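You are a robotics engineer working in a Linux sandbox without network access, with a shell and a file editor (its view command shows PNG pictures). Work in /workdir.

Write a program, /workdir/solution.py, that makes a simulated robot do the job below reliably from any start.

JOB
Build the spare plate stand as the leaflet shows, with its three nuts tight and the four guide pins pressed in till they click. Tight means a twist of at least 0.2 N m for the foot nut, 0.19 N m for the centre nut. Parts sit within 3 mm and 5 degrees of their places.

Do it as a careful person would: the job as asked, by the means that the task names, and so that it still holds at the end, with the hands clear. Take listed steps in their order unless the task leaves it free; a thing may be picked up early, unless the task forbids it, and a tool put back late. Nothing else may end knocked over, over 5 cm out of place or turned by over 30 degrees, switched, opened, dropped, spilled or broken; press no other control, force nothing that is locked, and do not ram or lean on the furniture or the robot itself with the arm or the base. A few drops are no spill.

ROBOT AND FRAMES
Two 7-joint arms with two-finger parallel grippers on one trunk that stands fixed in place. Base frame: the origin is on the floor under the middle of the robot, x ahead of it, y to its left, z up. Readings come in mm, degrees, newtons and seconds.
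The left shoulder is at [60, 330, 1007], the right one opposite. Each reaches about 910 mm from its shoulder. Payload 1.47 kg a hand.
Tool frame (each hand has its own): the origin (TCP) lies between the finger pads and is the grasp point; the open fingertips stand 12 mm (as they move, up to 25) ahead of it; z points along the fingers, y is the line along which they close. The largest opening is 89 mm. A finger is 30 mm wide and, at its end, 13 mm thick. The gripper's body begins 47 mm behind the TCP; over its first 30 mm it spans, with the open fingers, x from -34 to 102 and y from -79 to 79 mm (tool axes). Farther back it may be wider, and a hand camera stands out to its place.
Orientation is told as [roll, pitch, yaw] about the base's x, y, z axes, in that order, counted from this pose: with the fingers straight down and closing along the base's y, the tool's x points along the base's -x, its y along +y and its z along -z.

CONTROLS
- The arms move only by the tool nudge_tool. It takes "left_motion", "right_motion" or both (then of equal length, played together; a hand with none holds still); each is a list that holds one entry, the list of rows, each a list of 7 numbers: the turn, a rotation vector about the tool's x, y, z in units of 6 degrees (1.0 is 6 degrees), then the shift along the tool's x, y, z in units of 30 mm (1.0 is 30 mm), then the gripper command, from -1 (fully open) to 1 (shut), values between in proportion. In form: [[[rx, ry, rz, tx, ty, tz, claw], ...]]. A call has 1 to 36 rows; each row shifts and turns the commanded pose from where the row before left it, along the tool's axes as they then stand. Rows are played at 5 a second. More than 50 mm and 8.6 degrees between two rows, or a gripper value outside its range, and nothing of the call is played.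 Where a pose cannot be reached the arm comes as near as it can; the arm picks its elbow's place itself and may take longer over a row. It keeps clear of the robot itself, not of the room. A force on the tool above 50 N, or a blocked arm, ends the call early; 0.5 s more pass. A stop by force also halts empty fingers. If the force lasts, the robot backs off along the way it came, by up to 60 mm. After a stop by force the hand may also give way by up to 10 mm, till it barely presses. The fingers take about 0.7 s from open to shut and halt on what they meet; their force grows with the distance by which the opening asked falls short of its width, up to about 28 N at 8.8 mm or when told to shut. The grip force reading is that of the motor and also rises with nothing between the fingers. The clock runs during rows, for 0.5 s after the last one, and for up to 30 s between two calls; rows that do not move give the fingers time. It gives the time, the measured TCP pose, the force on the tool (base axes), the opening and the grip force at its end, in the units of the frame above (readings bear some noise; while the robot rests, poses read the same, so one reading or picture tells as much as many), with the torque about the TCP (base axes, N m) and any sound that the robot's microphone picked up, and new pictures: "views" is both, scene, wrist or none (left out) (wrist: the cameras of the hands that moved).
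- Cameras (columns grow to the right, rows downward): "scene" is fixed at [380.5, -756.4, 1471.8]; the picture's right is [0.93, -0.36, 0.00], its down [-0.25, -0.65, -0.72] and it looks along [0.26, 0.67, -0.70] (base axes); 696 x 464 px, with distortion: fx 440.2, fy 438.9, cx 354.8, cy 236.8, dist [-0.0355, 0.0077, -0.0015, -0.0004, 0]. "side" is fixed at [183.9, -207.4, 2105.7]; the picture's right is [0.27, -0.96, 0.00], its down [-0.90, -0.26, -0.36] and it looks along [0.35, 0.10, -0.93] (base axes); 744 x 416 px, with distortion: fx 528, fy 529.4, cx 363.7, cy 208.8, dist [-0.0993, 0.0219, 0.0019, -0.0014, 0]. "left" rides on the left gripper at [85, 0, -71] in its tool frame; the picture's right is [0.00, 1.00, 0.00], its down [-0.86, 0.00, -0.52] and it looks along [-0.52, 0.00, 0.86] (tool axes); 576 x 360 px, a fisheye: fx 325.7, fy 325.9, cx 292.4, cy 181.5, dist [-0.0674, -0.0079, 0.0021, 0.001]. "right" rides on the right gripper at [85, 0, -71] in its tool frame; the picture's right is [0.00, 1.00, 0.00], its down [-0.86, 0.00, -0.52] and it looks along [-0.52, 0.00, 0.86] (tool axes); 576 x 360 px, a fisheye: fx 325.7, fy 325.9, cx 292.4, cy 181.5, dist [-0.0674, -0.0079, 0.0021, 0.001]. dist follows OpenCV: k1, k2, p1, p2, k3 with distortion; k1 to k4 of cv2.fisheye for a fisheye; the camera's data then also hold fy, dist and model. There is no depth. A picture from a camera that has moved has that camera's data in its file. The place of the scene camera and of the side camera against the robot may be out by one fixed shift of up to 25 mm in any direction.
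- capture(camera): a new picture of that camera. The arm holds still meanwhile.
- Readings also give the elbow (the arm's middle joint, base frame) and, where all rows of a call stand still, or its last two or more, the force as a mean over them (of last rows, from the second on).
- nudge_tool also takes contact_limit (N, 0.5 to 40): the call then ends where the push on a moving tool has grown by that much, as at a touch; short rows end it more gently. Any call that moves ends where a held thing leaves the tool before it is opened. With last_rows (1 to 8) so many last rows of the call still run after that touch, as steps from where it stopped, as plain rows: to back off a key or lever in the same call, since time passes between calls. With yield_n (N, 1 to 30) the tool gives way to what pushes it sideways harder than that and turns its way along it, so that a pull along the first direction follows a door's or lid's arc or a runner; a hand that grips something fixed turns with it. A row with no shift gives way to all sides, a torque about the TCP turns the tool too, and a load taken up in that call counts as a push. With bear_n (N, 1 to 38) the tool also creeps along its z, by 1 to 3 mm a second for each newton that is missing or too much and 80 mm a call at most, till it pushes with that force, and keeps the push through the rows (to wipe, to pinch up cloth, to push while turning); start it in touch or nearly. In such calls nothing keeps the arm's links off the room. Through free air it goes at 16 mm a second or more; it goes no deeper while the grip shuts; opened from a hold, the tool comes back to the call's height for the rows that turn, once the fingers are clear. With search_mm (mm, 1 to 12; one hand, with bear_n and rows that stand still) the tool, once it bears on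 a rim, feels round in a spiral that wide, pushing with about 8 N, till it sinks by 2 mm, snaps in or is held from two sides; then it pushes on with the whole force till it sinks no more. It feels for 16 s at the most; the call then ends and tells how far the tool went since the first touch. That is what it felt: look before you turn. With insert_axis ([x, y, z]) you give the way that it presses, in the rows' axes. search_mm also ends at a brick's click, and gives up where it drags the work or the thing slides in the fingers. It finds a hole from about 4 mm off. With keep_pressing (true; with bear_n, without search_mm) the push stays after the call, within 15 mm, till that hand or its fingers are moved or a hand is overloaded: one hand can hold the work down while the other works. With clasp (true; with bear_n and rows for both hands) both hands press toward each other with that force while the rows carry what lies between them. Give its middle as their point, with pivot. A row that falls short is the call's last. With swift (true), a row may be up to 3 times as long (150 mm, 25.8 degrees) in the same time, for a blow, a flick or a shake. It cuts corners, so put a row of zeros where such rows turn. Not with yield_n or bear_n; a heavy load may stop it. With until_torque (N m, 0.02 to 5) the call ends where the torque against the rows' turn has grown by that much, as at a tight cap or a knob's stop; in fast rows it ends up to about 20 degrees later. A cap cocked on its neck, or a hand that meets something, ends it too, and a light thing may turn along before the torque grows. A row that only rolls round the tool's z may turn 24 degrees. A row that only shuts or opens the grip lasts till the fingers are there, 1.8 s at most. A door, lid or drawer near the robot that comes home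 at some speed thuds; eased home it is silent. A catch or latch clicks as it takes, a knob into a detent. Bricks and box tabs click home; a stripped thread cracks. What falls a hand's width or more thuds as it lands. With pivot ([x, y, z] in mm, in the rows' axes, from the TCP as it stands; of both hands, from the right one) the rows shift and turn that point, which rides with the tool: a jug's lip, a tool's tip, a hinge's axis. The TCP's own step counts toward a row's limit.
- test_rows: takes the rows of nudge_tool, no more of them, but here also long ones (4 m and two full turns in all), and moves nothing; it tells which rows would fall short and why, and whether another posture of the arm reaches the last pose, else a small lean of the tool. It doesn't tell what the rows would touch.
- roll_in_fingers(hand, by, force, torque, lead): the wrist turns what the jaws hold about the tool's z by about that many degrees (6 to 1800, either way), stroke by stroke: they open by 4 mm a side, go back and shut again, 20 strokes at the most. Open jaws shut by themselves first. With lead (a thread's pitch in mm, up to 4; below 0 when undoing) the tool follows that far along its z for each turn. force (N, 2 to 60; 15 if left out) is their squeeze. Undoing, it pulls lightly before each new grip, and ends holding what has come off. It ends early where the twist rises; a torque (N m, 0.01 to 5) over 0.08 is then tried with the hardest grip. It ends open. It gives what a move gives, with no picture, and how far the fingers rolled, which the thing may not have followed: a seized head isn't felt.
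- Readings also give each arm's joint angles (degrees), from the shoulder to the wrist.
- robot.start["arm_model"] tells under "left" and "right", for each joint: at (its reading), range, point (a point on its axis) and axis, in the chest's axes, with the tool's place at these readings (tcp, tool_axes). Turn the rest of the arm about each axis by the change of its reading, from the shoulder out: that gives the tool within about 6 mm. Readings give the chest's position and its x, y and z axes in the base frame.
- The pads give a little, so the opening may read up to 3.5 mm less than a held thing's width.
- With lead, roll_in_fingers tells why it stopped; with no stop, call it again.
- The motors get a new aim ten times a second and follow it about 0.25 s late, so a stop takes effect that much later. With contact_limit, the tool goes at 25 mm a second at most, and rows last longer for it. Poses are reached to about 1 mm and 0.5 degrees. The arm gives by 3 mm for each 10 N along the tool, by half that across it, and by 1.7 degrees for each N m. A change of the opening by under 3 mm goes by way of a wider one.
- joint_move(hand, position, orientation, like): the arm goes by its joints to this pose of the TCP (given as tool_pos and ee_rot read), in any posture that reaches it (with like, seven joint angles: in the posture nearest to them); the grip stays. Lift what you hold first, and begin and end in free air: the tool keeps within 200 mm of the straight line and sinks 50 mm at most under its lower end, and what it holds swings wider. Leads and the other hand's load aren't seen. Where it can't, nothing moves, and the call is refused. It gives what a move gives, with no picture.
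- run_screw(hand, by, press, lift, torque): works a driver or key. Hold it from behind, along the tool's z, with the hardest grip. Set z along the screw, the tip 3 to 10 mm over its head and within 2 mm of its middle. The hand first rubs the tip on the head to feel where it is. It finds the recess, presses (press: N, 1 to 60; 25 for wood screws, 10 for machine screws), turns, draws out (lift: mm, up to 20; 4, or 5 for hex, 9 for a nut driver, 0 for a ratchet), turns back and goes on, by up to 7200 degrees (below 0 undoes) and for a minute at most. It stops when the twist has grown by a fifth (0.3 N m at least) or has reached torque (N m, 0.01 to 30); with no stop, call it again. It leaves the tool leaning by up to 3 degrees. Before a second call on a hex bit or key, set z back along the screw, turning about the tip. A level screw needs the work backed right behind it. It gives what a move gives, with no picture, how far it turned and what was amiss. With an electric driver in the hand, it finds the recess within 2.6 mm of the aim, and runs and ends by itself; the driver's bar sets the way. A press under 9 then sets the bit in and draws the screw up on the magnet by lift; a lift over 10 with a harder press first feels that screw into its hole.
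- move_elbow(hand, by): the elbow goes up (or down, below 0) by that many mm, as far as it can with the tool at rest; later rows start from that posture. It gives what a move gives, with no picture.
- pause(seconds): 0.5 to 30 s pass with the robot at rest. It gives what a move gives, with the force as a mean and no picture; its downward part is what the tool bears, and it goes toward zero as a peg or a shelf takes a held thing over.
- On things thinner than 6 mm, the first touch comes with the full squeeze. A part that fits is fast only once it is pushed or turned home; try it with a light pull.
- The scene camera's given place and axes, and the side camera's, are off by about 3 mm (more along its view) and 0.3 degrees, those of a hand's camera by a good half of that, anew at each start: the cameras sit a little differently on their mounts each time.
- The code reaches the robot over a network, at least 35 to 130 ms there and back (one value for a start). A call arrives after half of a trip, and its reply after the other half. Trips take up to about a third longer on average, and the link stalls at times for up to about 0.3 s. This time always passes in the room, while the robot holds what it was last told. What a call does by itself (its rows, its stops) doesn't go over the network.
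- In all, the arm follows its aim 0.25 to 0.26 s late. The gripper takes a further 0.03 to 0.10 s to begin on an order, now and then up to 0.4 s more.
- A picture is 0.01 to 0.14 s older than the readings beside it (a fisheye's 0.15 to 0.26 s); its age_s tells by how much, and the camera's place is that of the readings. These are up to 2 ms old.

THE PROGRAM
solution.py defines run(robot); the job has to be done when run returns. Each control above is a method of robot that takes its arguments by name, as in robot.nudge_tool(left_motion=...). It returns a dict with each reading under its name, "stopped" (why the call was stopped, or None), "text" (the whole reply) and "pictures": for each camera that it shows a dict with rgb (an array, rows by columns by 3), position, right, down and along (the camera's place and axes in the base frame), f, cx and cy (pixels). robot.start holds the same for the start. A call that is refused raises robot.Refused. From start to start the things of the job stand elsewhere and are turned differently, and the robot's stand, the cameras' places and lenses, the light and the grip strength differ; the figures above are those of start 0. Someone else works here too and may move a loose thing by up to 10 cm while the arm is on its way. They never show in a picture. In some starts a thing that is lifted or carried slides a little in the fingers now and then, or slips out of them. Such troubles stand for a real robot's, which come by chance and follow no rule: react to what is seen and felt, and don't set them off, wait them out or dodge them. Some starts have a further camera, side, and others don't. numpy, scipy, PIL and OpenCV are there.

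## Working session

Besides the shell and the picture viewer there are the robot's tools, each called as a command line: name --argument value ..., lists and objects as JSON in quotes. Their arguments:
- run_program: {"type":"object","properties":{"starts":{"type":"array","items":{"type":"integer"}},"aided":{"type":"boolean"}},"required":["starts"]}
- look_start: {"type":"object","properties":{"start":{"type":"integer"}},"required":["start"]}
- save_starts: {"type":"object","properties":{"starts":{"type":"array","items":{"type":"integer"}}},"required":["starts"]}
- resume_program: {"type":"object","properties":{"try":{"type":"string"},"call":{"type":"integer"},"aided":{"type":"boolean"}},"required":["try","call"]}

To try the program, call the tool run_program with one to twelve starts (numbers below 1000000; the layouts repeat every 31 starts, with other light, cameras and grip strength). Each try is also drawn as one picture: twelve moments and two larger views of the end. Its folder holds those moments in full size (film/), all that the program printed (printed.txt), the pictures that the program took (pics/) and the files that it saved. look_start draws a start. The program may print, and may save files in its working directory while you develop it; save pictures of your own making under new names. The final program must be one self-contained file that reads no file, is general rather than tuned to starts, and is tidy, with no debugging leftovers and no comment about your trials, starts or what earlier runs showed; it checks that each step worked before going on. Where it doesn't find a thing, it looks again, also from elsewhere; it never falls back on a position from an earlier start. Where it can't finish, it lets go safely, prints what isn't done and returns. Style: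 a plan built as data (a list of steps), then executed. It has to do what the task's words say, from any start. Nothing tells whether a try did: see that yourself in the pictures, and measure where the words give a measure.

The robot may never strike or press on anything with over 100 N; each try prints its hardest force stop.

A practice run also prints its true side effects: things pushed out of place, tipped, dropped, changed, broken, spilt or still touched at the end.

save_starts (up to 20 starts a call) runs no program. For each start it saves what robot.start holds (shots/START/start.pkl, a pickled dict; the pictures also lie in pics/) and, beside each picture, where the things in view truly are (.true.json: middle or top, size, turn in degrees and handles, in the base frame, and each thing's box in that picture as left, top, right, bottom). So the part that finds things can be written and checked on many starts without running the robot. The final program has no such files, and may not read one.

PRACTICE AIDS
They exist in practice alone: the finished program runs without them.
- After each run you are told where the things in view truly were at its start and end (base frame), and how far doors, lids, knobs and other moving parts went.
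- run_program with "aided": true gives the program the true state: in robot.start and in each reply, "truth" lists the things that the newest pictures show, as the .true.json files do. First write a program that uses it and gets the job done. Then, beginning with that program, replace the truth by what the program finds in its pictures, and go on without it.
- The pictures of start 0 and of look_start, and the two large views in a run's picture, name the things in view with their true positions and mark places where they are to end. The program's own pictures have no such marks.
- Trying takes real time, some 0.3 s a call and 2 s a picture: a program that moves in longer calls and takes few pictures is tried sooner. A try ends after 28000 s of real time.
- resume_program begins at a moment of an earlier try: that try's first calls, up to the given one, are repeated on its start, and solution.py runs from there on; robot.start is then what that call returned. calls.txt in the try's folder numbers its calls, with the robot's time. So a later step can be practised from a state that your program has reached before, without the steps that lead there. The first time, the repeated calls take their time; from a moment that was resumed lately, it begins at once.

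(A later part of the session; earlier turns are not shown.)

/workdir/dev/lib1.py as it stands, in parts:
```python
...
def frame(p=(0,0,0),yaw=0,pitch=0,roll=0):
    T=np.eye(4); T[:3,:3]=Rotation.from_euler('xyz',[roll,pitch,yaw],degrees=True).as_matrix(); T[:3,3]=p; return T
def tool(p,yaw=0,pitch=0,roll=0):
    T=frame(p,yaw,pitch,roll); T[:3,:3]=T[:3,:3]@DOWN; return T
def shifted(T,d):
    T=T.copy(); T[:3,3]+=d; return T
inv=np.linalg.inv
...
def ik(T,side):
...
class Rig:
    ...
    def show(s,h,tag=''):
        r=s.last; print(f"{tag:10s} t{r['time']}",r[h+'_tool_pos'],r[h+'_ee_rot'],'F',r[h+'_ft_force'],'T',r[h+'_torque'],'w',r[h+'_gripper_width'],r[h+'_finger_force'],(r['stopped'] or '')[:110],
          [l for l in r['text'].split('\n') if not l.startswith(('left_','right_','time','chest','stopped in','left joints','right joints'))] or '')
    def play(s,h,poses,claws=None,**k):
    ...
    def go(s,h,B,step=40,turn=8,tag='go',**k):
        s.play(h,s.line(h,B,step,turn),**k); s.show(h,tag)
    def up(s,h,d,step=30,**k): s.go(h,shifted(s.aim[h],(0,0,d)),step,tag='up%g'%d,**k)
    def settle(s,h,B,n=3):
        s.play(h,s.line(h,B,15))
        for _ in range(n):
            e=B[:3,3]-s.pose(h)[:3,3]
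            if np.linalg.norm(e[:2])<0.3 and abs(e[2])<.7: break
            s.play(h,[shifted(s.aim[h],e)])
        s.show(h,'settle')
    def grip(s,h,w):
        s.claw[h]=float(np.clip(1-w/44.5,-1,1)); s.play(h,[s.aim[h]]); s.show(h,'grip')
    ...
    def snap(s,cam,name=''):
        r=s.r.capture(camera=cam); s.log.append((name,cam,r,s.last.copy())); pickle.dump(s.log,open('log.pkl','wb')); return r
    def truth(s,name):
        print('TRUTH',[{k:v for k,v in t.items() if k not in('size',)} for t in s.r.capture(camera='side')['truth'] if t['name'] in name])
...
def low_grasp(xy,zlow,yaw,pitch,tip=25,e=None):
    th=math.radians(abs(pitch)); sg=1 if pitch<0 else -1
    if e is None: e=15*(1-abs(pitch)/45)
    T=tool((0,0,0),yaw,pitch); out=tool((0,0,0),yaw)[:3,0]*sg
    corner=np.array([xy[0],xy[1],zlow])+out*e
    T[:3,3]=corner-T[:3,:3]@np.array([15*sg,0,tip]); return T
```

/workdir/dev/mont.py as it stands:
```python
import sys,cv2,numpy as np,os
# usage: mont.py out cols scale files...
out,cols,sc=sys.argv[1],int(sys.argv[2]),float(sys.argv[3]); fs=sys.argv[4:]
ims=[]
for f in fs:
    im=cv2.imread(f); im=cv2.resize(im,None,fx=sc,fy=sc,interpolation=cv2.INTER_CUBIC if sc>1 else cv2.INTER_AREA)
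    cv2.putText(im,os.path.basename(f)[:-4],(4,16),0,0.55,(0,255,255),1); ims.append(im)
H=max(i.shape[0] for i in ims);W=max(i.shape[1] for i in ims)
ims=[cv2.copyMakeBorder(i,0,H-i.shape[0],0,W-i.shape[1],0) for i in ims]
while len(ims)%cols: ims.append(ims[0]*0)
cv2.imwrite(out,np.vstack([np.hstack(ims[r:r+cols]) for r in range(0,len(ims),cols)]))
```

run_program --starts '[6]' --aided true

```text
start 6: the program ran to its end; ended at 73 s after 50 calls; force stops 0; side effects: ps slide is still touched; ps knob is still touched; picture: runs/005_start6/film.png
truly, at the start (base frame, mm): stand column middle [692.0, 344.0, 808.0], turned 79.0 degrees; stand slide middle [519.0, 277.0, 785.0], turned 91.0 degrees; nest carrier middle [520.0, -156.0, 760.0], turned -97.0 degrees; nest rail middle [465.0, 447.0, 748.0], turned 54.0 degrees; nest rail middle [600.0, 303.0, 748.0], turned 87.0 degrees; foot nut middle [645.0, 144.0, 748.0], turned -22.0 degrees; foot nut middle [431.0, 4.0, 748.0], turned 135.0 degrees; centre nut middle [728.0, 59.0, 746.0], turned -70.0 degrees; guide pin middle [609.0, -412.0, 759.0], turned -20.0 degrees; guide pin middle [624.0, -211.0, 759.0], turned 63.0 degrees; guide pin middle [553.0, -403.0, 759.0], turned 138.0 degrees; guide pin middle [435.0, -268.0, 759.0], turned -24.0 degrees; wooden rest middle [520.0, -156.0, 746.0], turned -97.0 degrees; stand base middle [530.0, 75.0, 757.0], turned -90.0 degrees; parts holder middle [530.0, -330.0, 748.0], turned -90.0 degrees; leaflet middle [784.0, -215.0, 873.0], turned -90.0 degrees
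truly, at the end (base frame, mm): stand column middle [530.0, 75.0, 821.0], turned 91.0 degrees; stand slide middle [519.0, 278.0, 785.0], turned 91.0 degrees; nest carrier middle [520.0, -156.0, 760.0], turned -97.0 degrees; nest rail middle [465.0, 447.0, 748.0], turned 54.0 degrees; nest rail middle [600.0, 303.0, 748.0], turned 87.0 degrees; foot nut middle [531.0, 153.0, 785.0], turned -21.0 degrees; foot nut middle [431.0, 4.0, 748.0], turned 135.0 degrees; centre nut middle [728.0, 59.0, 746.0], turned -70.0 degrees; guide pin middle [609.0, -412.0, 759.0], turned -20.0 degrees; guide pin middle [624.0, -211.0, 759.0], turned 63.0 degrees; guide pin middle [553.0, -403.0, 759.0], turned 138.0 degrees; guide pin middle [435.0, -268.0, 759.0], turned -24.0 degrees; stand base middle [530.0, 75.0, 757.0], turned -90.0 degrees; wooden rest middle [520.0, -156.0, 746.0], turned -97.0 degrees; parts holder middle [530.0, -330.0, 748.0], turned -90.0 degrees; leaflet middle [784.0, -215.0, 873.0], turned -90.0 degrees
 43.4 28.1  ['the left tool went since the first touch: [2.2, 1.0, -0.1]']
grip       t47.3 [534.0, 75.5, 874.6] [0.2, -0.3, 93.8] F [0.0, -0.3, -0.7] T [-0.01, -0.03, 0.01] w 69.6 0.0  
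up100      t48.7 [531.6, 75.6, 974.3] [0.0, -0.2, 93.7] F [0.2, 1.0, 0.5] T [0.0, -0.03, 0.03] w 69.5 0.0  
TRUTH [{'name': 'stand column', 'centre': [530.0, 75.0, 821.0], 'yaw': 91.0, 'tilt': 0, 'foot_top_z': [753.0, 889.0]}, {'name': 'stand base', 'centre': [530.0, 75.0, 757.0], 'yaw': -90.0, 'tilt': 0, 'foot_top_z': [740.0, 774.0]}]
(np.float64(520.882039265425), array([10.68794822, 39.99655483,  0.        , 96.42071969, 36.17035312,
       44.72069137, 74.31263681]))
grip       t50.0 [531.8, 75.3, 974.6] [0.0, -0.2, 93.7] F [0.9, -0.1, 0.8] T [0.0, 0.02, 0.04] w 50.2 0.0  
go         t55.2 [642.9, 152.8, 990.7] [0.6, -25.2, -87.7] F [-0.2, -0.7, -0.5] T [0.0, 0.02, -0.01] w 50.2 0.0  
go         t56.8 [645.0, 151.1, 823.0] [0.7, -25.2, -88.0] F [0.6, 0.5, 0.7] T [0.06, 0.0, -0.02] w 50.2 0.1  
settle     t60.5 [644.4, 146.8, 771.1] [0.7, -25.1, -87.9] F [0.3, -0.6, 0.2] T [0.01, 0.03, 0.01] w 50.2 0.1  
grip       t61.6 [644.6, 147.1, 770.1] [0.6, -25.2, -87.8] F [0.3, 0.5, 0.1] T [0.02, -0.02, 0.02] w 27.4 27.8  
up100      t63.2 [643.3, 148.2, 871.6] [0.6, -25.2, -87.8] F [-1.1, -0.2, -0.2] T [0.01, -0.02, 0.01] w 27.4 27.8  
(np.float64(411.47750022018045), array([ 13.44455599,  20.96888641,   0.        , 124.67975795,
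        43.68999299,  36.51641987,  67.26099864]))
up80       t64.6 [641.2, 148.0, 950.7] [0.6, -25.2, -87.8] F [-0.8, 0.2, -1.2] T [0.01, 0.03, 0.01] w 27.4 27.9  
go         t66.5 [528.4, 155.8, 955.2] [0.6, -25.2, -87.8] F [-0.1, 0.1, 0.0] T [0.0, 0.0, 0.03] w 27.4 28.1  
go         t67.8 [530.0, 155.1, 837.6] [0.6, -25.2, -87.8] F [-1.0, -0.3, -1.3] T [-0.02, -0.02, -0.01] w 27.4 28.0  
settle     t71.9 [530.2, 156.2, 807.5] [0.6, -24.7, -87.7] F [-0.7, -0.4, 3.0] T [0.38, 0.02, 0.1] w 27.4 27.9  
down       t73.2 [530.5, 156.3, 807.2] [0.8, -24.7, -87.7] F [1.2, -0.8, 2.0] T [0.26, 0.01, -0.02] w 27.4 27.4 stopped in row 3 (left hand): the force on the tool changed by as much as was asked; the commanded pose now li 
TRUTH [{'name': 'foot nut', 'centre': [531.0, 153.0, 785.0], 'yaw': -21.0, 'tilt': 1, 'foot_top_z': [777.0, 793.0]}, {'name': 'foot nut', 'centre': [431.0, 4.0, 748.0], 'yaw': 135.0, 'tilt': 0, 'foot_top_z': [740.0, 756.0]}, {'name': 'stand base', 'centre': [530.0, 75.0, 757.0], 'yaw': -90.0, 'tilt': 0, 'foot_top_z': [740.0, 774.0]}]
```

```bash
cd /workdir/runs/005_start6; cut -c1-330 printed.txt | head -24; cd pics; python3 /workdir/dev/mont.py /tmp/a.png 3 1.1 $(ls *_left.png | tail -n +2)
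```

```text
jm         t3.3 [399.6, -451.0, 1080.0] [-0.2, 0.0, -179.9] F [0.7, 0.6, -0.5] T [0.02, 0.0, -0.01] w 88.7 0.1  
[-19. -23.   0. 121.   0.  82. -19.] [-18.5, -22.7, -1.0, 120.7, -0.2, 82.2, -19.5]
jm         t6.7 [500.2, 330.2, 1049.9] [-0.2, -0.2, -179.8] F [-0.1, 0.4, 0.5] T [0.01, -0.01, 0.01] w 88.8 0.1  
[ -0.  -8.   0. 112.  -0.  76.  -0.] [6.1, -7.5, -5.6, 111.4, -1.0, 76.3, 1.0]
(np.float64(565.2516548144549), array([  -1.26900276,   37.34903312,    0.        ,   81.95923651,
         -0.        ,   60.69173037, -102.26900276]))
go         t9.8 [692.5, 343.6, 930.9] [0.1, -0.2, 79.1] F [-0.3, 0.5, -0.4] T [-0.02, -0.01, -0.02] w 88.8 0.1  
settle     t13.7 [691.4, 344.7, 861.5] [0.0, -0.2, 79.2] F [-0.8, -0.1, -0.5] T [0.03, 0.0, -0.01] w 88.8 0.1  
grip       t15.4 [691.5, 344.6, 861.3] [0.1, -0.2, 79.2] F [0.0, 0.3, 0.7] T [-0.03, -0.01, -0.02] w 43.2 27.9  
up120      t17.0 [692.2, 344.2, 980.2] [0.2, -0.2, 79.2] F [0.0, 0.3, -4.3] T [0.04, -0.02, -0.02] w 42.5 27.9  
weight     t18.6 [692.3, 344.2, 980.4] [0.1, -0.2, 79.2] F [-0.6, -0.3, -4.9] T [-0.02, -0.03, -0.02] w 42.5 27.9  
go         t22.0 [529.8, 74.8, 979.9] [0.1, 0.1, 89.8] F [-0.7, -0.7, -4.9] T [0.0, -0.03, 0.0] w 42.5 27.9  
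settle     t26.0 [530.0, 75.5, 900.9] [0.1, 0.0, 89.8] F [-0.9, 0.2, -5.7] T [0.07, 0.0, 0.01] w 42.5 27.0  
down       t29.1 [529.9, 75.4, 874.2] [0.0, 0.0, 90.0] F [0.4, 2.1, -3.8] T [-0.05, 0.01, 0.03] w 42.5 27.6 stopped in row 12 (left hand): the force on the tool changed by as much as was asked; the commanded pose now l 
search     t46.2 [532.5, 76.5, 874.4] [0.6, -0.4, 91.2] F [-1.7, 1.5, -0.8] T [0.28, 0.14, -1.27] w 43.4 28.1  ['the left tool went since the first touch: [2.2, 1.0, -0.1]']
grip       t47.3 [534.0, 75.5, 874.6] [0.2, -0.3, 93.8] F [0.0, -0.3, -0.7] T [-0.01, -0.03, 0.01] w 69.6 0.0  
up100      t48.7 [531.6, 75.6, 974.3] [0.0, -0.2, 93.7] F [0.2, 1.0, 0.5] T [0.0, -0.03, 0.03] w 69.5 0.0  
TRUTH [{'name': 'stand column', 'centre': [530.0, 75.0, 821.0], 'yaw': 91.0, 'tilt': 0, 'foot_top_z': [753.0, 889.0]}, {'name': 'stand base', 'centre': [530.0, 75.0, 757.0], 'yaw': -90.0, 'tilt': 0, 'foot_top_z': [740.0, 774.0]}]
(np.float64(520.882039265425), array([10.68794822, 39.99655483,  0.        , 96.42071969, 36.17035312,
       44.72069137, 74.31263681]))
grip       t50.0 [531.8, 75.3, 974.6] [0.0, -0.2, 93.7] F [0.9, -0.1, 0.8] T [0.0, 0.02, 0.04] w 50.2 0.0  
go         t55.2 [642.9, 152.8, 990.7] [0.6, -25.2, -87.7] F [-0.2, -0.7, -0.5] T [0.0, 0.02, -0.01] w 50.2 0.0  
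go         t56.8 [645.0, 151.1, 823.0] [0.7, -25.2, -88.0] F [0.6, 0.5, 0.7] T [0.06, 0.0, -0.02] w 50.2 0.1  
settle     t60.5 [644.4, 146.8, 771.1] [0.7, -25.1, -87.9] F [0.3, -0.6, 0.2] T [0.01, 0.03, 0.01] w 50.2 0.1  
```

View /tmp/a.png

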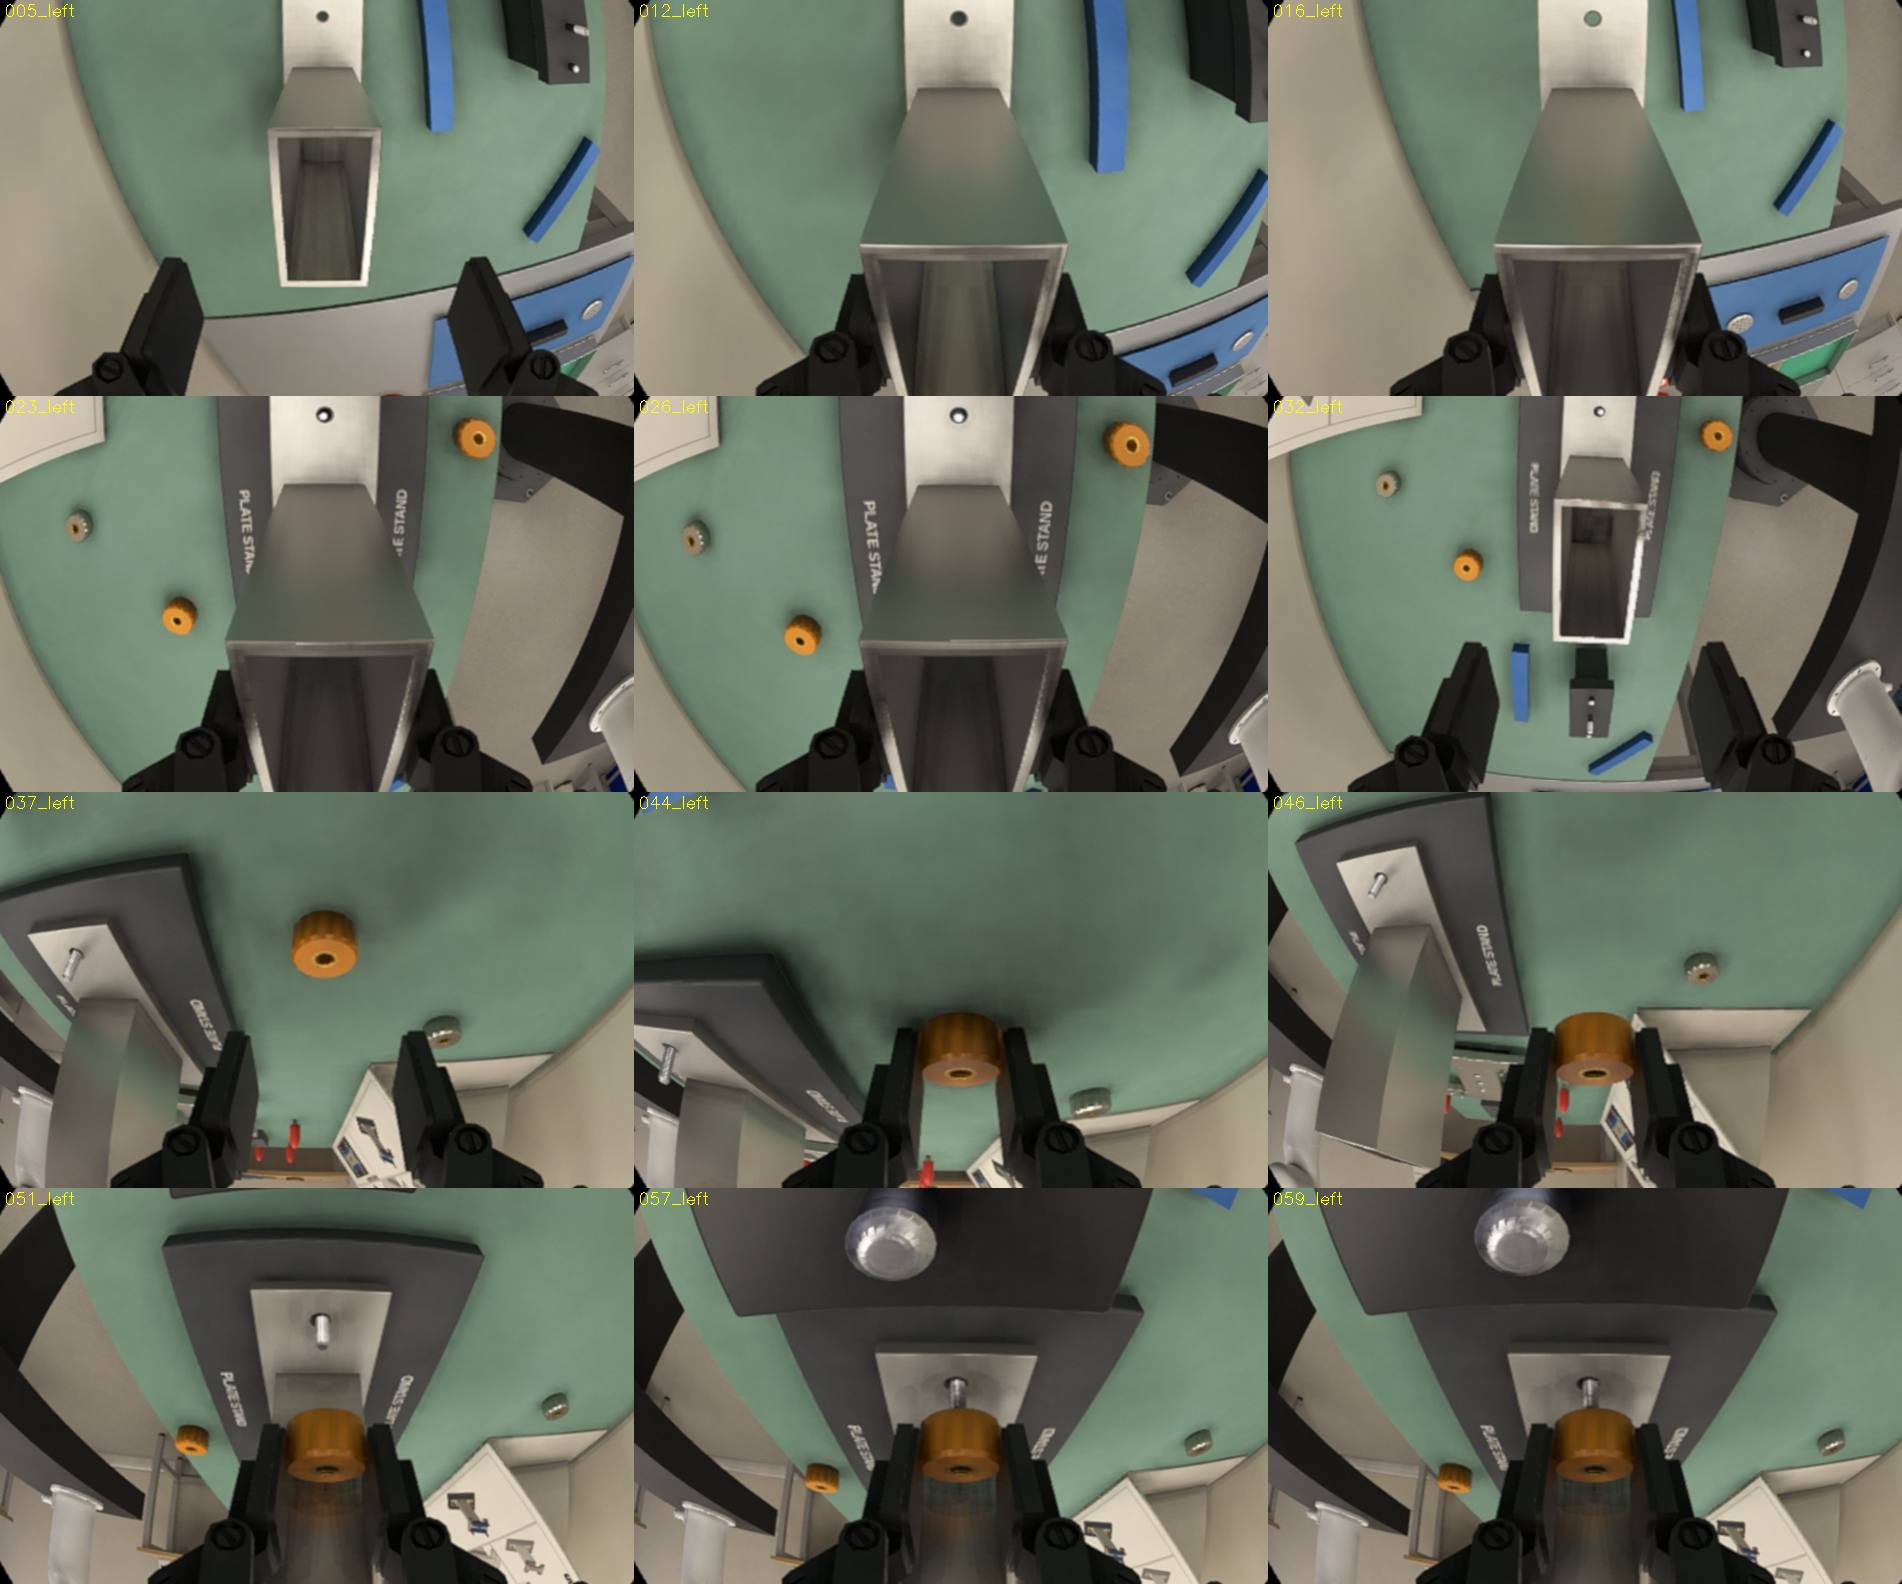

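```bash
cd /workdir; sed -n 20,32p runs/005_start6/calls.txt; cat > dev/e4.py <<'E'
def about(T,c,deg):
    A=frame(c); return A@frame(yaw=deg)@inv(A)@T
def run(robot):
    t0=time.time()
    g=Rig(robot); h='right'
    g.go('left',tool((400,450,1080),180))
    g.grip(h,50)
    T=low_grasp((431,4),741.5,130,-25); print(ik(T,h))
    g.go(h,shifted(T,(0,0,220)));g.go(h,shifted(T,(0,0,50))); g.settle(h,T); g.grip(h,0); g.up(h,100)
    c=(530,-3,765)
    P=about(low_grasp(c,760.5,90,-25),c,35); print(ik(P,h))
    g.go(h,shifted(P,(0,0,80))); g.settle(h,shifted(P,(0,0,20))); g.snap(h,'nut over2')
    g.go(h,shifted(P,(0,0,-2)),1.5,contact_limit=3,tag='down'); g.snap(h,'nut down')
    g.truth(['foot nut'])
    print('real',time.time()-t0)
    for k in range(6):
        A=g.aim[h]
        for q in range(2):
            A=g.aim[h]
            g.play(h,[shifted(about(A,c,-7*i),(0,0,-i*7/360*1.0)) for i in range(1,6)]); g.show(h,'turn')
        g.grip(h,38)
        if k in(0,1,5): g.truth(['foot nut']); g.snap(h,'open')
        A=g.aim[h]
        g.play(h,[about(A,c,7*i) for i in range(1,11)]); g.grip(h,0)
        print('real',time.time()-t0)
    g.truth(['foot nut'])
E
cat dev/lib1.py dev/e4.py > solution.py
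```

```text
20 29.1 s nudge_tool
21 29.2 s capture
22 46.2 s nudge_tool
23 47.3 s nudge_tool
24 48.7 s nudge_tool
25 48.8 s capture
26 48.8 s capture
27 50.0 s nudge_tool
28 55.2 s nudge_tool
29 56.8 s nudge_tool
30 56.8 s capture
31 58.2 s nudge_tool
32 58.9 s nudge_tool
```

resume_program --try "005_start6" --call 24 --aided true

```text
start 6: the program ran to its end; ended at 120 s after 56 calls; force stops 0; side effects: none; picture: runs/006_start6/film.png
truly, at the start (base frame, mm): stand column middle [692.0, 344.0, 808.0], turned 79.0 degrees; stand slide middle [519.0, 277.0, 785.0], turned 91.0 degrees; nest carrier middle [520.0, -156.0, 760.0], turned -97.0 degrees; nest rail middle [465.0, 447.0, 748.0], turned 54.0 degrees; nest rail middle [600.0, 303.0, 748.0], turned 87.0 degrees; foot nut middle [645.0, 144.0, 748.0], turned -22.0 degrees; foot nut middle [431.0, 4.0, 748.0], turned 135.0 degrees; centre nut middle [728.0, 59.0, 746.0], turned -70.0 degrees; guide pin middle [609.0, -412.0, 759.0], turned -20.0 degrees; guide pin middle [624.0, -211.0, 759.0], turned 63.0 degrees; guide pin middle [553.0, -403.0, 759.0], turned 138.0 degrees; guide pin middle [435.0, -268.0, 759.0], turned -24.0 degrees; wooden rest middle [520.0, -156.0, 746.0], turned -97.0 degrees; stand base middle [530.0, 75.0, 757.0], turned -90.0 degrees; parts holder middle [530.0, -330.0, 748.0], turned -90.0 degrees; leaflet middle [784.0, -215.0, 873.0], turned -90.0 degrees
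truly, at the end (base frame, mm): stand column middle [530.0, 76.0, 821.0], turned 90.0 degrees; stand slide middle [519.0, 277.0, 785.0], turned 91.0 degrees; nest carrier middle [520.0, -156.0, 760.0], turned -97.0 degrees; nest rail middle [465.0, 447.0, 748.0], turned 54.0 degrees; nest rail middle [600.0, 303.0, 748.0], turned 87.0 degrees; foot nut middle [645.0, 144.0, 748.0], turned -22.0 degrees; foot nut middle [476.0, 29.0, 761.0], turned -104.0 degrees; centre nut middle [728.0, 59.0, 746.0], turned -70.0 degrees; guide pin middle [609.0, -412.0, 759.0], turned -20.0 degrees; guide pin middle [624.0, -211.0, 759.0], turned 63.0 degrees; guide pin middle [553.0, -403.0, 759.0], turned 138.0 degrees; guide pin middle [435.0, -268.0, 759.0], turned -24.0 degrees; stand base middle [530.0, 75.0, 757.0], turned -90.0 degrees; wooden rest middle [520.0, -156.0, 746.0], turned -97.0 degrees; leaflet middle [784.0, -215.0, 873.0], turned -90.0 degrees; parts holder middle [530.0, -330.0, 748.0], turned -90.0 degrees
[0.04, 0.03, 0.0] w 0.0 22.7  
real 50.58706307411194
turn       t89.6 [531.5, -8.6, 804.9] [-0.2, -25.4, 90.0] F [-0.5, -1.3, 3.9] T [0.06, 0.01, 0.02] w 0.0 22.8  
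turn       t91.1 [529.2, -8.2, 803.0] [0.1, -25.4, 54.9] F [0.8, -1.1, 2.7] T [0.02, 0.03, -0.02] w 0.0 22.9  
grip       t92.3 [528.9, -8.0, 803.2] [-0.1, -25.0, 55.0] F [-0.3, -3.1, 1.9] T [0.04, 0.0, 0.03] w 39.1 0.1  
grip       t96.0 [533.7, -7.6, 800.8] [-0.1, -25.2, 125.1] F [0.1, -0.7, 0.1] T [-0.02, 0.02, 0.0] w 0.0 22.3  
real 60.105536699295044
turn       t97.2 [532.9, -6.9, 802.0] [0.1, -25.4, 114.2] F [0.1, -1.0, 0.8] T [-0.03, 0.02, 0.01] w 0.0 23.0 stopped in row 3 (right hand): the held thing left the tool; the commanded pose is now the measured one 
turn       t98.8 [529.2, -8.6, 801.6] [0.2, -25.5, 79.1] F [-0.6, -0.5, 0.6] T [-0.02, 0.04, 0.0] w 0.0 22.9  
grip       t100.0 [531.9, -8.9, 804.1] [0.0, -25.7, 79.0] F [0.7, -0.9, 2.9] T [0.03, 0.03, 0.0] w 38.1 0.0  
grip       t103.7 [535.8, -5.7, 801.1] [0.3, -25.1, 149.0] F [-0.6, 0.2, -0.5] T [0.02, -0.01, 0.0] w 0.0 22.7  
real 68.48342180252075
turn       t105.3 [533.8, -7.9, 800.4] [0.2, -25.1, 114.1] F [-0.2, 0.3, 0.3] T [-0.02, 0.0, -0.01] w 0.0 22.8  
turn       t107.0 [531.0, -8.1, 799.8] [0.2, -25.3, 79.1] F [0.1, 0.4, 0.8] T [-0.03, 0.01, -0.04] w 0.0 22.9  
grip       t108.2 [530.7, -7.7, 799.7] [0.2, -25.3, 79.2] F [-0.9, 0.1, -0.1] T [-0.02, 0.0, -0.04] w 38.2 0.0  
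grip       t111.9 [535.3, -5.3, 800.5] [0.0, -25.4, 148.9] F [-0.4, -0.3, -0.3] T [0.0, -0.03, -0.03] w 0.0 22.6  
real 74.93401384353638
turn       t113.4 [533.7, -8.4, 801.2] [0.2, -25.1, 114.0] F [-0.7, -0.1, 0.0] T [-0.01, 0.01, -0.01] w 0.0 22.3  
turn       t115.0 [530.9, -9.3, 799.7] [0.3, -25.5, 79.2] F [0.1, 0.4, 0.4] T [-0.01, 0.03, 0.01] w 0.0 22.8  
grip       t116.2 [530.8, -9.1, 799.8] [0.3, -25.5, 79.3] F [-0.5, 0.5, 0.9] T [-0.02, 0.02, -0.01] w 37.8 0.0  
TRUTH [{'name': 'foot nut', 'centre': [645.0, 144.0, 748.0], 'yaw': -22.0, 'tilt': 0, 'foot_top_z': [740.0, 756.0]}, {'name': 'foot nut', 'centre': [476.0, 29.0, 761.0], 'yaw': -104.0, 'tilt': 0, 'foot_top_z': [753.0, 769.0]}]
grip       t120.0 [535.6, -5.8, 799.3] [0.4, -25.2, 149.1] F [0.0, 0.1, 0.5] T [-0.02, 0.0, -0.03] w 0.2 22.6  
real 84.84854197502136
TRUTH [{'name': 'foot nut', 'centre': [645.0, 144.0, 748.0], 'yaw': -22.0, 'tilt': 0, 'foot_top_z': [740.0, 756.0]}, {'name': 'foot nut', 'centre': [476.0, 29.0, 761.0], 'yaw': -104.0, 'tilt': 0, 'foot_top_z': [753.0, 769.0]}]
```

```bash
cd /workdir/runs/006*; cut -c1-250 printed.txt; cd pics; python3 /workdir/dev/mont.py /tmp/a.png 3 1.1 $(ls *_right.png | tail -n 5)
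```

```text
go         t52.9 [400.8, 452.6, 1079.6] [0.3, 0.2, -179.9] F [0.3, -0.4, 0.1] T [0.01, 0.0, 0.02] w 69.5 0.1  
grip       t54.0 [399.9, -449.9, 1079.9] [-0.2, -0.1, -179.7] F [-0.3, -0.2, -0.6] T [-0.01, -0.02, 0.0] w 50.1 0.0  
(np.float64(439.66766931266244), array([ 33.3225893 ,  26.37447975,   0.        , 118.02949758,
        36.48894248,  44.8989774 ,  54.9875953 ]))
go         t57.0 [434.4, 2.2, 989.4] [0.2, -25.0, 129.8] F [0.1, 0.1, -0.9] T [0.01, -0.01, 0.0] w 50.1 0.1  
go         t58.6 [432.3, 1.5, 820.7] [-0.1, -25.1, 130.0] F [-0.5, 1.3, 0.7] T [-0.04, 0.0, 0.01] w 50.1 0.1  
settle     t62.2 [432.9, 1.9, 770.5] [-0.1, -25.3, 130.6] F [-6.0, 3.9, 2.2] T [0.04, 0.04, 0.23] w 49.6 0.1  
grip       t63.4 [437.4, -0.5, 770.6] [0.2, -25.1, 129.9] F [-0.1, -0.2, -0.8] T [-0.01, -0.01, -0.02] w 27.7 27.7  
up100      t64.7 [435.3, -0.6, 870.9] [0.0, -25.0, 129.9] F [0.1, 0.1, 0.2] T [0.02, 0.02, 0.04] w 27.7 27.5  
(np.float64(512.3659805327433), array([26.44128902, 35.68737385,  0.        , 98.91982263, 31.2240085 ,
       53.72436979, 60.84042143]))
go         t66.0 [532.8, -6.9, 868.6] [0.0, -25.0, 125.2] F [-0.3, -0.9, -0.3] T [0.03, -0.02, 0.02] w 27.7 27.5  
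settle     t69.7 [533.0, -5.7, 809.6] [0.0, -25.0, 125.2] F [-0.6, 0.7, 0.2] T [-0.01, 0.03, 0.02] w 27.7 28.2  
down       t71.5 [533.0, -5.7, 804.2] [0.0, -25.0, 125.2] F [-0.1, 0.2, 0.6] T [0.03, 0.02, 0.04] w 27.7 27.7 stopped in row 5 (right hand): the force on the tool changed by as much as was asked; the commanded pose now l 
TRUTH [{'name': 'foot nut', 'centre': [645.0, 144.0, 748.0], 'yaw': -22.0, 'tilt': 0, 'foot_top_z': [740.0, 756.0]}, {'name': 'foot nut', 'centre': [528.0, 2.0, 782.0], 'yaw': 133.0, 'tilt': 0, 'foot_top_z': [774.0, 790.0]}]
real 26.720292568206787
turn       t73.2 [529.7, -6.9, 804.1] [0.1, -25.1, 90.1] F [0.4, 0.0, -0.6] T [0.0, -0.04, 0.0] w 27.7 27.7  
turn       t74.9 [528.1, -7.4, 804.2] [0.2, -25.0, 55.0] F [1.0, -0.1, 0.5] T [0.02, 0.03, 0.0] w 27.7 27.6  
grip       t75.9 [528.3, -7.6, 804.2] [0.1, -25.0, 55.0] F [-0.3, -0.1, 0.5] T [0.04, 0.0, 0.03] w 37.7 0.1  
TRUTH [{'name': 'foot nut', 'centre': [645.0, 144.0, 748.0], 'yaw': -22.0, 'tilt': 0, 'foot_top_z': [740.0, 756.0]}, {'name': 'foot nut', 'centre': [533.0, 20.0, 773.0], 'yaw': -48.0, 'tilt': 90, 'foot_top_z': [753.0, 792.0]}]
grip       t79.8 [532.5, -6.6, 804.0] [-0.3, -25.0, 125.0] F [0.5, 0.0, 3.3] T [0.07, 0.01, 0.02] w 0.1 22.9  
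real 36.887808322906494
turn       t81.4 [531.3, -8.0, 803.6] [0.1, -25.2, 90.0] F [-0.4, -1.3, 1.1] T [0.03, 0.0, 0.02] w 0.1 23.0  
turn       t83.0 [528.5, -7.5, 803.4] [-0.1, -25.3, 54.9] F [-0.9, -0.7, 1.6] T [-0.02, 0.03, 0.02] w 0.1 22.5  
grip       t84.1 [528.2, -8.3, 804.3] [-0.1, -25.3, 54.9] F [-0.6, -2.3, 3.2] T [0.03, 0.04, 0.03] w 39.0 0.2  
TRUTH [{'name': 'foot nut', 'centre': [645.0, 144.0, 748.0], 'yaw': -22.0, 'tilt': 0, 'foot_top_z': [740.0, 756.0]}, {'name': 'foot nut', 'centre': [527.0, 19.0, 773.0], 'yaw': -58.0, 'tilt': 85, 'foot_top_z': [753.0, 794.0]}]
grip       t88.0 [533.2, -7.0, 803.2] [0.0, -24.7, 125.0] F [0.3, -0.1, 1.7] T [0.04, 0.03, 0.0] w 0.0 22.7  
real 50.58706307411194
turn       t89.6 [531.5, -8.6, 804.9] [-0.2, -25.4, 90.0] F [-0.5, -1.3, 3.9] T [0.06, 0.01, 0.02] w 0.0 22.8  
turn       t91.1 [529.2, -8.2, 803.0] [0.1, -25.4, 54.9] F [0.8, -1.1, 2.7] T [0.02, 0.03, -0.02] w 0.0 22.9  
grip       t92.3 [528.9, -8.0, 803.2] [-0.1, -25.0, 55.0] F [-0.3, -3.1, 1.9] T [0.04, 0.0, 0.03] w 39.1 0.1  
grip       t96.0 [533.7, -7.6, 800.8] [-0.1, -25.2, 125.1] F [0.1, -0.7, 0.1] T [-0.02, 0.02, 0.0] w 0.0 22.3  
real 60.105536699295044
turn       t97.2 [532.9, -6.9, 802.0] [0.1, -25.4, 114.2] F [0.1, -1.0, 0.8] T [-0.03, 0.02, 0.01] w 0.0 23.0 stopped in row 3 (right hand): the held thing left the tool; the commanded pose is now the measured one 
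turn       t98.8 [529.2, -8.6, 801.6] [0.2, -25.5, 79.1] F [-0.6, -0.5, 0.6] T [-0.02, 0.04, 0.0] w 0.0 22.9  
grip       t100.0 [531.9, -8.9, 804.1] [0.0, -25.7, 79.0] F [0.7, -0.9, 2.9] T [0.03, 0.03, 0.0] w 38.1 0.0  
grip       t103.7 [535.8, -5.7, 801.1] [0.3, -25.1, 149.0] F [-0.6, 0.2, -0.5] T [0.02, -0.01, 0.0] w 0.0 22.7  
real 68.48342180252075
turn       t105.3 [533.8, -7.9, 800.4] [0.2, -25.1, 114.1] F [-0.2, 0.3, 0.3] T [-0.02, 0.0, -0.01] w 0.0 22.8  
turn       t107.0 [531.0, -8.1, 799.8] [0.2, -25.3, 79.1] F [0.1, 0.4, 0.8] T [-0.03, 0.01, -0.04] w 0.0 22.9  
grip       t108.2 [530.7, -7.7, 799.7] [0.2, -25.3, 79.2] F [-0.9, 0.1, -0.1] T [-0.02, 0.0, -0.04] w 38.2 0.0  
grip       t111.9 [535.3, -5.3, 800.5] [0.0, -25.4, 148.9] F [-0.4, -0.3, -0.3] T [0.0, -0.03, -0.03] w 0.0 22.6  
real 74.93401384353638
turn       t113.4 [533.7, -8.4, 801.2] [0.2, -25.1, 114.0] F [-0.7, -0.1, 0.0] T [-0.01, 0.01, -0.01] w 0.0 22.3  
turn       t115.0 [530.9, -9.3, 799.7] [0.3, -25.5, 79.2] F [0.1, 0.4, 0.4] T [-0.01, 0.03, 0.01] w 0.0 22.8  
grip       t116.2 [530.8, -9.1, 799.8] [0.3, -25.5, 79.3] F [-0.5, 0.5, 0.9] T [-0.02, 0.02, -0.01] w 37.8 0.0  
TRUTH [{'name': 'foot nut', 'centre': [645.0, 144.0, 748.0], 'yaw': -22.0, 'tilt': 0, 'foot_top_z': [740.0, 756.0]}, {'name': 'foot nut', 'centre': [476.0, 29.0, 761.0], 'yaw': -104.0, 'tilt': 0, 'foot_top_z': [753.0, 769.0]}]
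grip       t120.0 [535.6, -5.8, 799.3] [0.4, -25.2, 149.1] F [0.0, 0.1, 0.5] T [-0.02, 0.0, -0.03] w 0.2 22.6  
real 84.84854197502136
TRUTH [{'name': 'foot nut', 'centre': [645.0, 144.0, 748.0], 'yaw': -22.0, 'tilt': 0, 'foot_top_z': [740.0, 756.0]}, {'name': 'foot nut', 'centre': [476.0, 29.0, 761.0], 'yaw': -104.0, 'tilt': 0, 'foot_top_z': [753.0, 769.0]}]
```

```bash
cd /workdir; cat > dev/e4.py <<'E'
def about(T,c,deg):
    A=frame(c); return A@frame(yaw=deg)@inv(A)@T
def run(robot):
    t0=time.time()
    g=Rig(robot); h='right'
    g.go('left',tool((400,450,1080),180))
    g.grip(h,37)
    T=low_grasp((431,4),741.5,90,-25); print(ik(T,h))
    g.go(h,shifted(T,(0,0,220)));g.go(h,shifted(T,(0,0,50))); g.settle(h,T); g.grip(h,0); g.up(h,100)
    c=(530,-3,765)
    P=about(low_grasp(c,760.5,90,-25),c,35); print(ik(P,h))
    g.go(h,shifted(P,(0,0,80))); g.settle(h,shifted(P,(0,0,18))); g.snap(h,'nut over2')
    g.go(h,shifted(P,(0,0,-2)),1.5,contact_limit=4,tag='down'); g.snap(h,'nut down')
    g.truth(['foot nut'])
    print('real',time.time()-t0)
    for k in range(3):
        for q in range(2):
            A=g.aim[h]
            g.play(h,[shifted(about(A,c,-7*i),(0,0,-i*7/360*1.0-(0.5 if k==q==0 else 0))) for i in range(1,6)]); g.show(h,'turn')
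        g.grip(h,38)
        g.truth(['foot nut']); g.snap(h,'open')
        A=g.aim[h]
        g.play(h,[about(A,c,7*i) for i in range(1,11)]); g.grip(h,0)
        print('real',time.time()-t0)
E
cat dev/lib1.py dev/e4.py > solution.py
```

```text
(no output)
```

resume_program --try "005_start6" --call 24 --aided true

```text
start 6: the program ran to its end; ended at 101 s after 40 calls; force stops 0; side effects: ps knob is still touched; picture: runs/007_start6/film.png
truly, at the start (base frame, mm): stand column middle [692.0, 344.0, 808.0], turned 79.0 degrees; stand slide middle [519.0, 277.0, 785.0], turned 91.0 degrees; nest carrier middle [520.0, -156.0, 760.0], turned -97.0 degrees; nest rail middle [465.0, 447.0, 748.0], turned 54.0 degrees; nest rail middle [600.0, 303.0, 748.0], turned 87.0 degrees; foot nut middle [645.0, 144.0, 748.0], turned -22.0 degrees; foot nut middle [431.0, 4.0, 748.0], turned 135.0 degrees; centre nut middle [728.0, 59.0, 746.0], turned -70.0 degrees; guide pin middle [609.0, -412.0, 759.0], turned -20.0 degrees; guide pin middle [624.0, -211.0, 759.0], turned 63.0 degrees; guide pin middle [553.0, -403.0, 759.0], turned 138.0 degrees; guide pin middle [435.0, -268.0, 759.0], turned -24.0 degrees; wooden rest middle [520.0, -156.0, 746.0], turned -97.0 degrees; stand base middle [530.0, 75.0, 757.0], turned -90.0 degrees; parts holder middle [530.0, -330.0, 748.0], turned -90.0 degrees; leaflet middle [784.0, -215.0, 873.0], turned -90.0 degrees
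truly, at the end (base frame, mm): stand column middle [530.0, 76.0, 821.0], turned 90.0 degrees; stand slide middle [519.0, 277.0, 785.0], turned 91.0 degrees; nest carrier middle [520.0, -156.0, 760.0], turned -97.0 degrees; nest rail middle [465.0, 447.0, 748.0], turned 54.0 degrees; nest rail middle [600.0, 303.0, 748.0], turned 87.0 degrees; foot nut middle [645.0, 144.0, 748.0], turned -22.0 degrees; foot nut middle [530.0, -3.0, 773.0], turned -40.0 degrees; centre nut middle [728.0, 59.0, 746.0], turned -70.0 degrees; guide pin middle [609.0, -412.0, 759.0], turned -20.0 degrees; guide pin middle [624.0, -211.0, 759.0], turned 63.0 degrees; guide pin middle [553.0, -403.0, 759.0], turned 138.0 degrees; guide pin middle [435.0, -268.0, 759.0], turned -24.0 degrees; stand base middle [530.0, 75.0, 757.0], turned -90.0 degrees; wooden rest middle [520.0, -156.0, 746.0], turned -97.0 degrees; leaflet middle [784.0, -215.0, 873.0], turned -90.0 degrees; parts holder middle [530.0, -330.0, 748.0], turned -90.0 degrees
 [-0.01, 0.0, -0.01] w 26.6 27.8 stopped in row 5 (right hand): the force on the tool changed by as much as was asked; the commanded pose now l 
TRUTH [{'name': 'foot nut', 'centre': [645.0, 144.0, 748.0], 'yaw': -22.0, 'tilt': 0, 'foot_top_z': [740.0, 756.0]}, {'name': 'foot nut', 'centre': [530.0, -2.0, 780.0], 'yaw': 170.0, 'tilt': 0, 'foot_top_z': [772.0, 788.0]}]
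real 31.707768201828003
turn       t75.1 [529.9, -6.6, 802.2] [0.2, -24.8, 89.9] F [-0.4, -0.1, -0.2] T [-0.01, -0.03, -0.04] w 26.6 27.8  
turn       t77.4 [527.8, -6.7, 801.4] [0.2, -24.7, 55.0] F [-0.2, 0.6, -0.3] T [0.02, 0.05, -0.01] w 26.6 28.1  
grip       t78.4 [527.9, -6.7, 801.5] [0.1, -24.7, 55.0] F [0.4, 0.2, 0.0] T [0.02, 0.03, 0.01] w 38.3 0.1  
TRUTH [{'name': 'foot nut', 'centre': [645.0, 144.0, 748.0], 'yaw': -22.0, 'tilt': 0, 'foot_top_z': [740.0, 756.0]}, {'name': 'foot nut', 'centre': [530.0, -3.0, 773.0], 'yaw': 100.0, 'tilt': 0, 'foot_top_z': [765.0, 781.0]}]
grip       t83.0 [532.1, -5.9, 801.0] [0.0, -24.9, 124.7] F [-0.9, -0.1, 0.6] T [0.03, -0.02, -0.02] w 27.6 28.2  
real 45.44045829772949
turn       t84.6 [530.1, -6.6, 801.0] [0.1, -25.2, 90.0] F [-2.3, 0.4, 0.8] T [-0.02, -0.02, 0.01] w 27.6 27.7  
turn       t86.2 [528.0, -5.7, 801.1] [0.1, -25.0, 54.9] F [-3.9, -0.1, -0.1] T [0.01, 0.03, 0.01] w 27.6 27.9  
grip       t87.9 [528.8, -6.4, 800.7] [0.1, -24.9, 54.9] F [0.3, -0.1, 0.0] T [-0.01, -0.01, -0.02] w 37.6 0.0  
TRUTH [{'name': 'foot nut', 'centre': [645.0, 144.0, 748.0], 'yaw': -22.0, 'tilt': 0, 'foot_top_z': [740.0, 756.0]}, {'name': 'foot nut', 'centre': [530.0, -3.0, 773.0], 'yaw': 31.0, 'tilt': 0, 'foot_top_z': [765.0, 781.0]}]
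grip       t92.5 [532.0, -5.6, 800.4] [-0.1, -25.1, 124.8] F [-2.1, -0.6, 0.0] T [-0.04, -0.02, 0.04] w 28.0 28.0  
real 59.59156084060669
turn       t94.1 [530.0, -6.2, 800.4] [0.0, -25.2, 89.9] F [-1.6, 2.2, 0.2] T [-0.02, -0.01, 0.03] w 28.0 27.9  
turn       t95.6 [528.0, -5.7, 800.2] [0.0, -25.1, 54.8] F [-2.4, 4.8, -0.8] T [0.02, -0.05, 0.04] w 28.0 28.4  
grip       t97.0 [528.5, -6.1, 800.4] [0.0, -25.1, 54.7] F [-0.6, 1.1, -0.1] T [0.0, 0.03, 0.02] w 37.9 0.2  
TRUTH [{'name': 'foot nut', 'centre': [645.0, 144.0, 748.0], 'yaw': -22.0, 'tilt': 0, 'foot_top_z': [740.0, 756.0]}, {'name': 'foot nut', 'centre': [530.0, -3.0, 773.0], 'yaw': -40.0, 'tilt': 0, 'foot_top_z': [765.0, 781.0]}]
grip       t100.7 [532.6, -6.6, 799.0] [0.2, -25.0, 125.0] F [-3.2, -1.9, 1.2] T [-0.07, 0.07, 0.01] w 26.8 28.4  
real 73.13383340835571
```

```bash
cd /workdir/runs/007*; cut -c1-250 printed.txt | head -14; cd pics; python3 /workdir/dev/mont.py /tmp/a.png 3 1.1 $(ls *_right.png | tail -n 5)
```

```text
go         t52.9 [400.8, 452.6, 1079.6] [0.3, 0.2, -179.9] F [0.3, -0.4, 0.1] T [0.01, 0.0, 0.02] w 69.5 0.1  
grip       t54.0 [399.9, -450.0, 1079.8] [-0.2, -0.1, -179.7] F [-0.3, -0.2, -0.6] T [-0.01, -0.02, 0.0] w 37.3 0.0  
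(np.float64(383.58532323031005), array([ 39.20632297,  20.06941082,   0.        , 130.97114446,
        57.94653112,  22.73033088,  76.16243899]))
go         t57.8 [433.4, 0.2, 989.4] [-0.1, -24.9, 90.0] F [-0.5, -0.2, 0.1] T [-0.03, 0.0, -0.01] w 37.3 0.0  
go         t59.3 [429.5, 0.1, 820.2] [0.0, -24.9, 90.2] F [0.3, 0.5, 0.9] T [0.03, 0.0, 0.02] w 37.3 0.1  
settle     t63.7 [431.9, 0.1, 769.6] [-0.1, -24.9, 90.1] F [0.6, 0.7, -0.4] T [-0.01, -0.02, 0.0] w 37.3 0.0  
grip       t64.7 [432.1, 0.2, 770.8] [-0.1, -24.9, 90.1] F [-0.4, -0.4, 0.5] T [-0.02, -0.01, 0.0] w 26.6 27.9  
up100      t66.0 [429.8, 0.3, 870.5] [-0.1, -24.9, 90.1] F [-0.1, -0.5, -0.8] T [0.01, -0.01, -0.02] w 26.6 28.0  
(np.float64(512.3659805327433), array([26.44128902, 35.68737385,  0.        , 98.91982263, 31.2240085 ,
       53.72436979, 60.84042143]))
go         t67.7 [533.2, -7.3, 870.0] [0.0, -24.9, 124.9] F [0.5, 0.8, -0.3] T [0.04, -0.01, 0.02] w 26.6 27.7  
settle     t71.6 [532.4, -5.7, 807.0] [0.0, -24.9, 124.8] F [-1.1, -1.0, 1.0] T [0.02, -0.02, -0.01] w 26.6 27.9  
down       t73.4 [532.7, -5.4, 803.2] [0.0, -24.8, 124.8] F [0.4, -0.4, -0.1] T [-0.01, 0.0, -0.01] w 26.6 27.8 stopped in row 5 (right hand): the force on the tool changed by as much as was asked; the commanded pose now l 
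```

```bash
cd /workdir; tail -3 runs/007*/calls.txt; cat > dev/e4.py <<'E'
def about(T,c,deg):
    A=frame(c); return A@frame(yaw=deg)@inv(A)@T
def run(robot):
    t0=time.time()
    g=Rig(robot); h='right'
    c=(530,-3,765)
    g.grip(h,38)
    z=765.0
    P=lambda a,z: about(low_grasp(c,z+2,90,-25),c,a)
    g.settle(h,P(40,z))
    wo=1-38/44.5
    for k in range(30):
        dz=80/360*1.0
        g.play(h,[g.aim[h]]+[P(40-8*i,z-dz*i/10) for i in range(1,11)],[1]*11,until_torque=0.15); g.show(h,'turn%d'%k)
        z-=dz
        if g.last['stopped']: break
        g.play(h,[g.aim[h]]+[P(-40+20*i,z) for i in range(1,5)],[wo]*5,swift=True); g.show(h,'back')
        if k%3==2:
            t=[t for t in robot.capture(camera='side')['truth'] if t['name']=='foot nut' and abs(t['centre'][1])<20][0]; print(t); z=t['foot_top_z'][0]
            print('real',time.time()-t0)
            if k>=8 and z>=765: break
    g.truth(['foot nut'])
    g.last=robot.pause(seconds=0.5); g.show(h,'pause')
E
cat dev/lib1.py dev/e4.py > solution.py
```

```text
62 97.2 s capture
63 99.7 s nudge_tool
64 100.7 s nudge_tool
```

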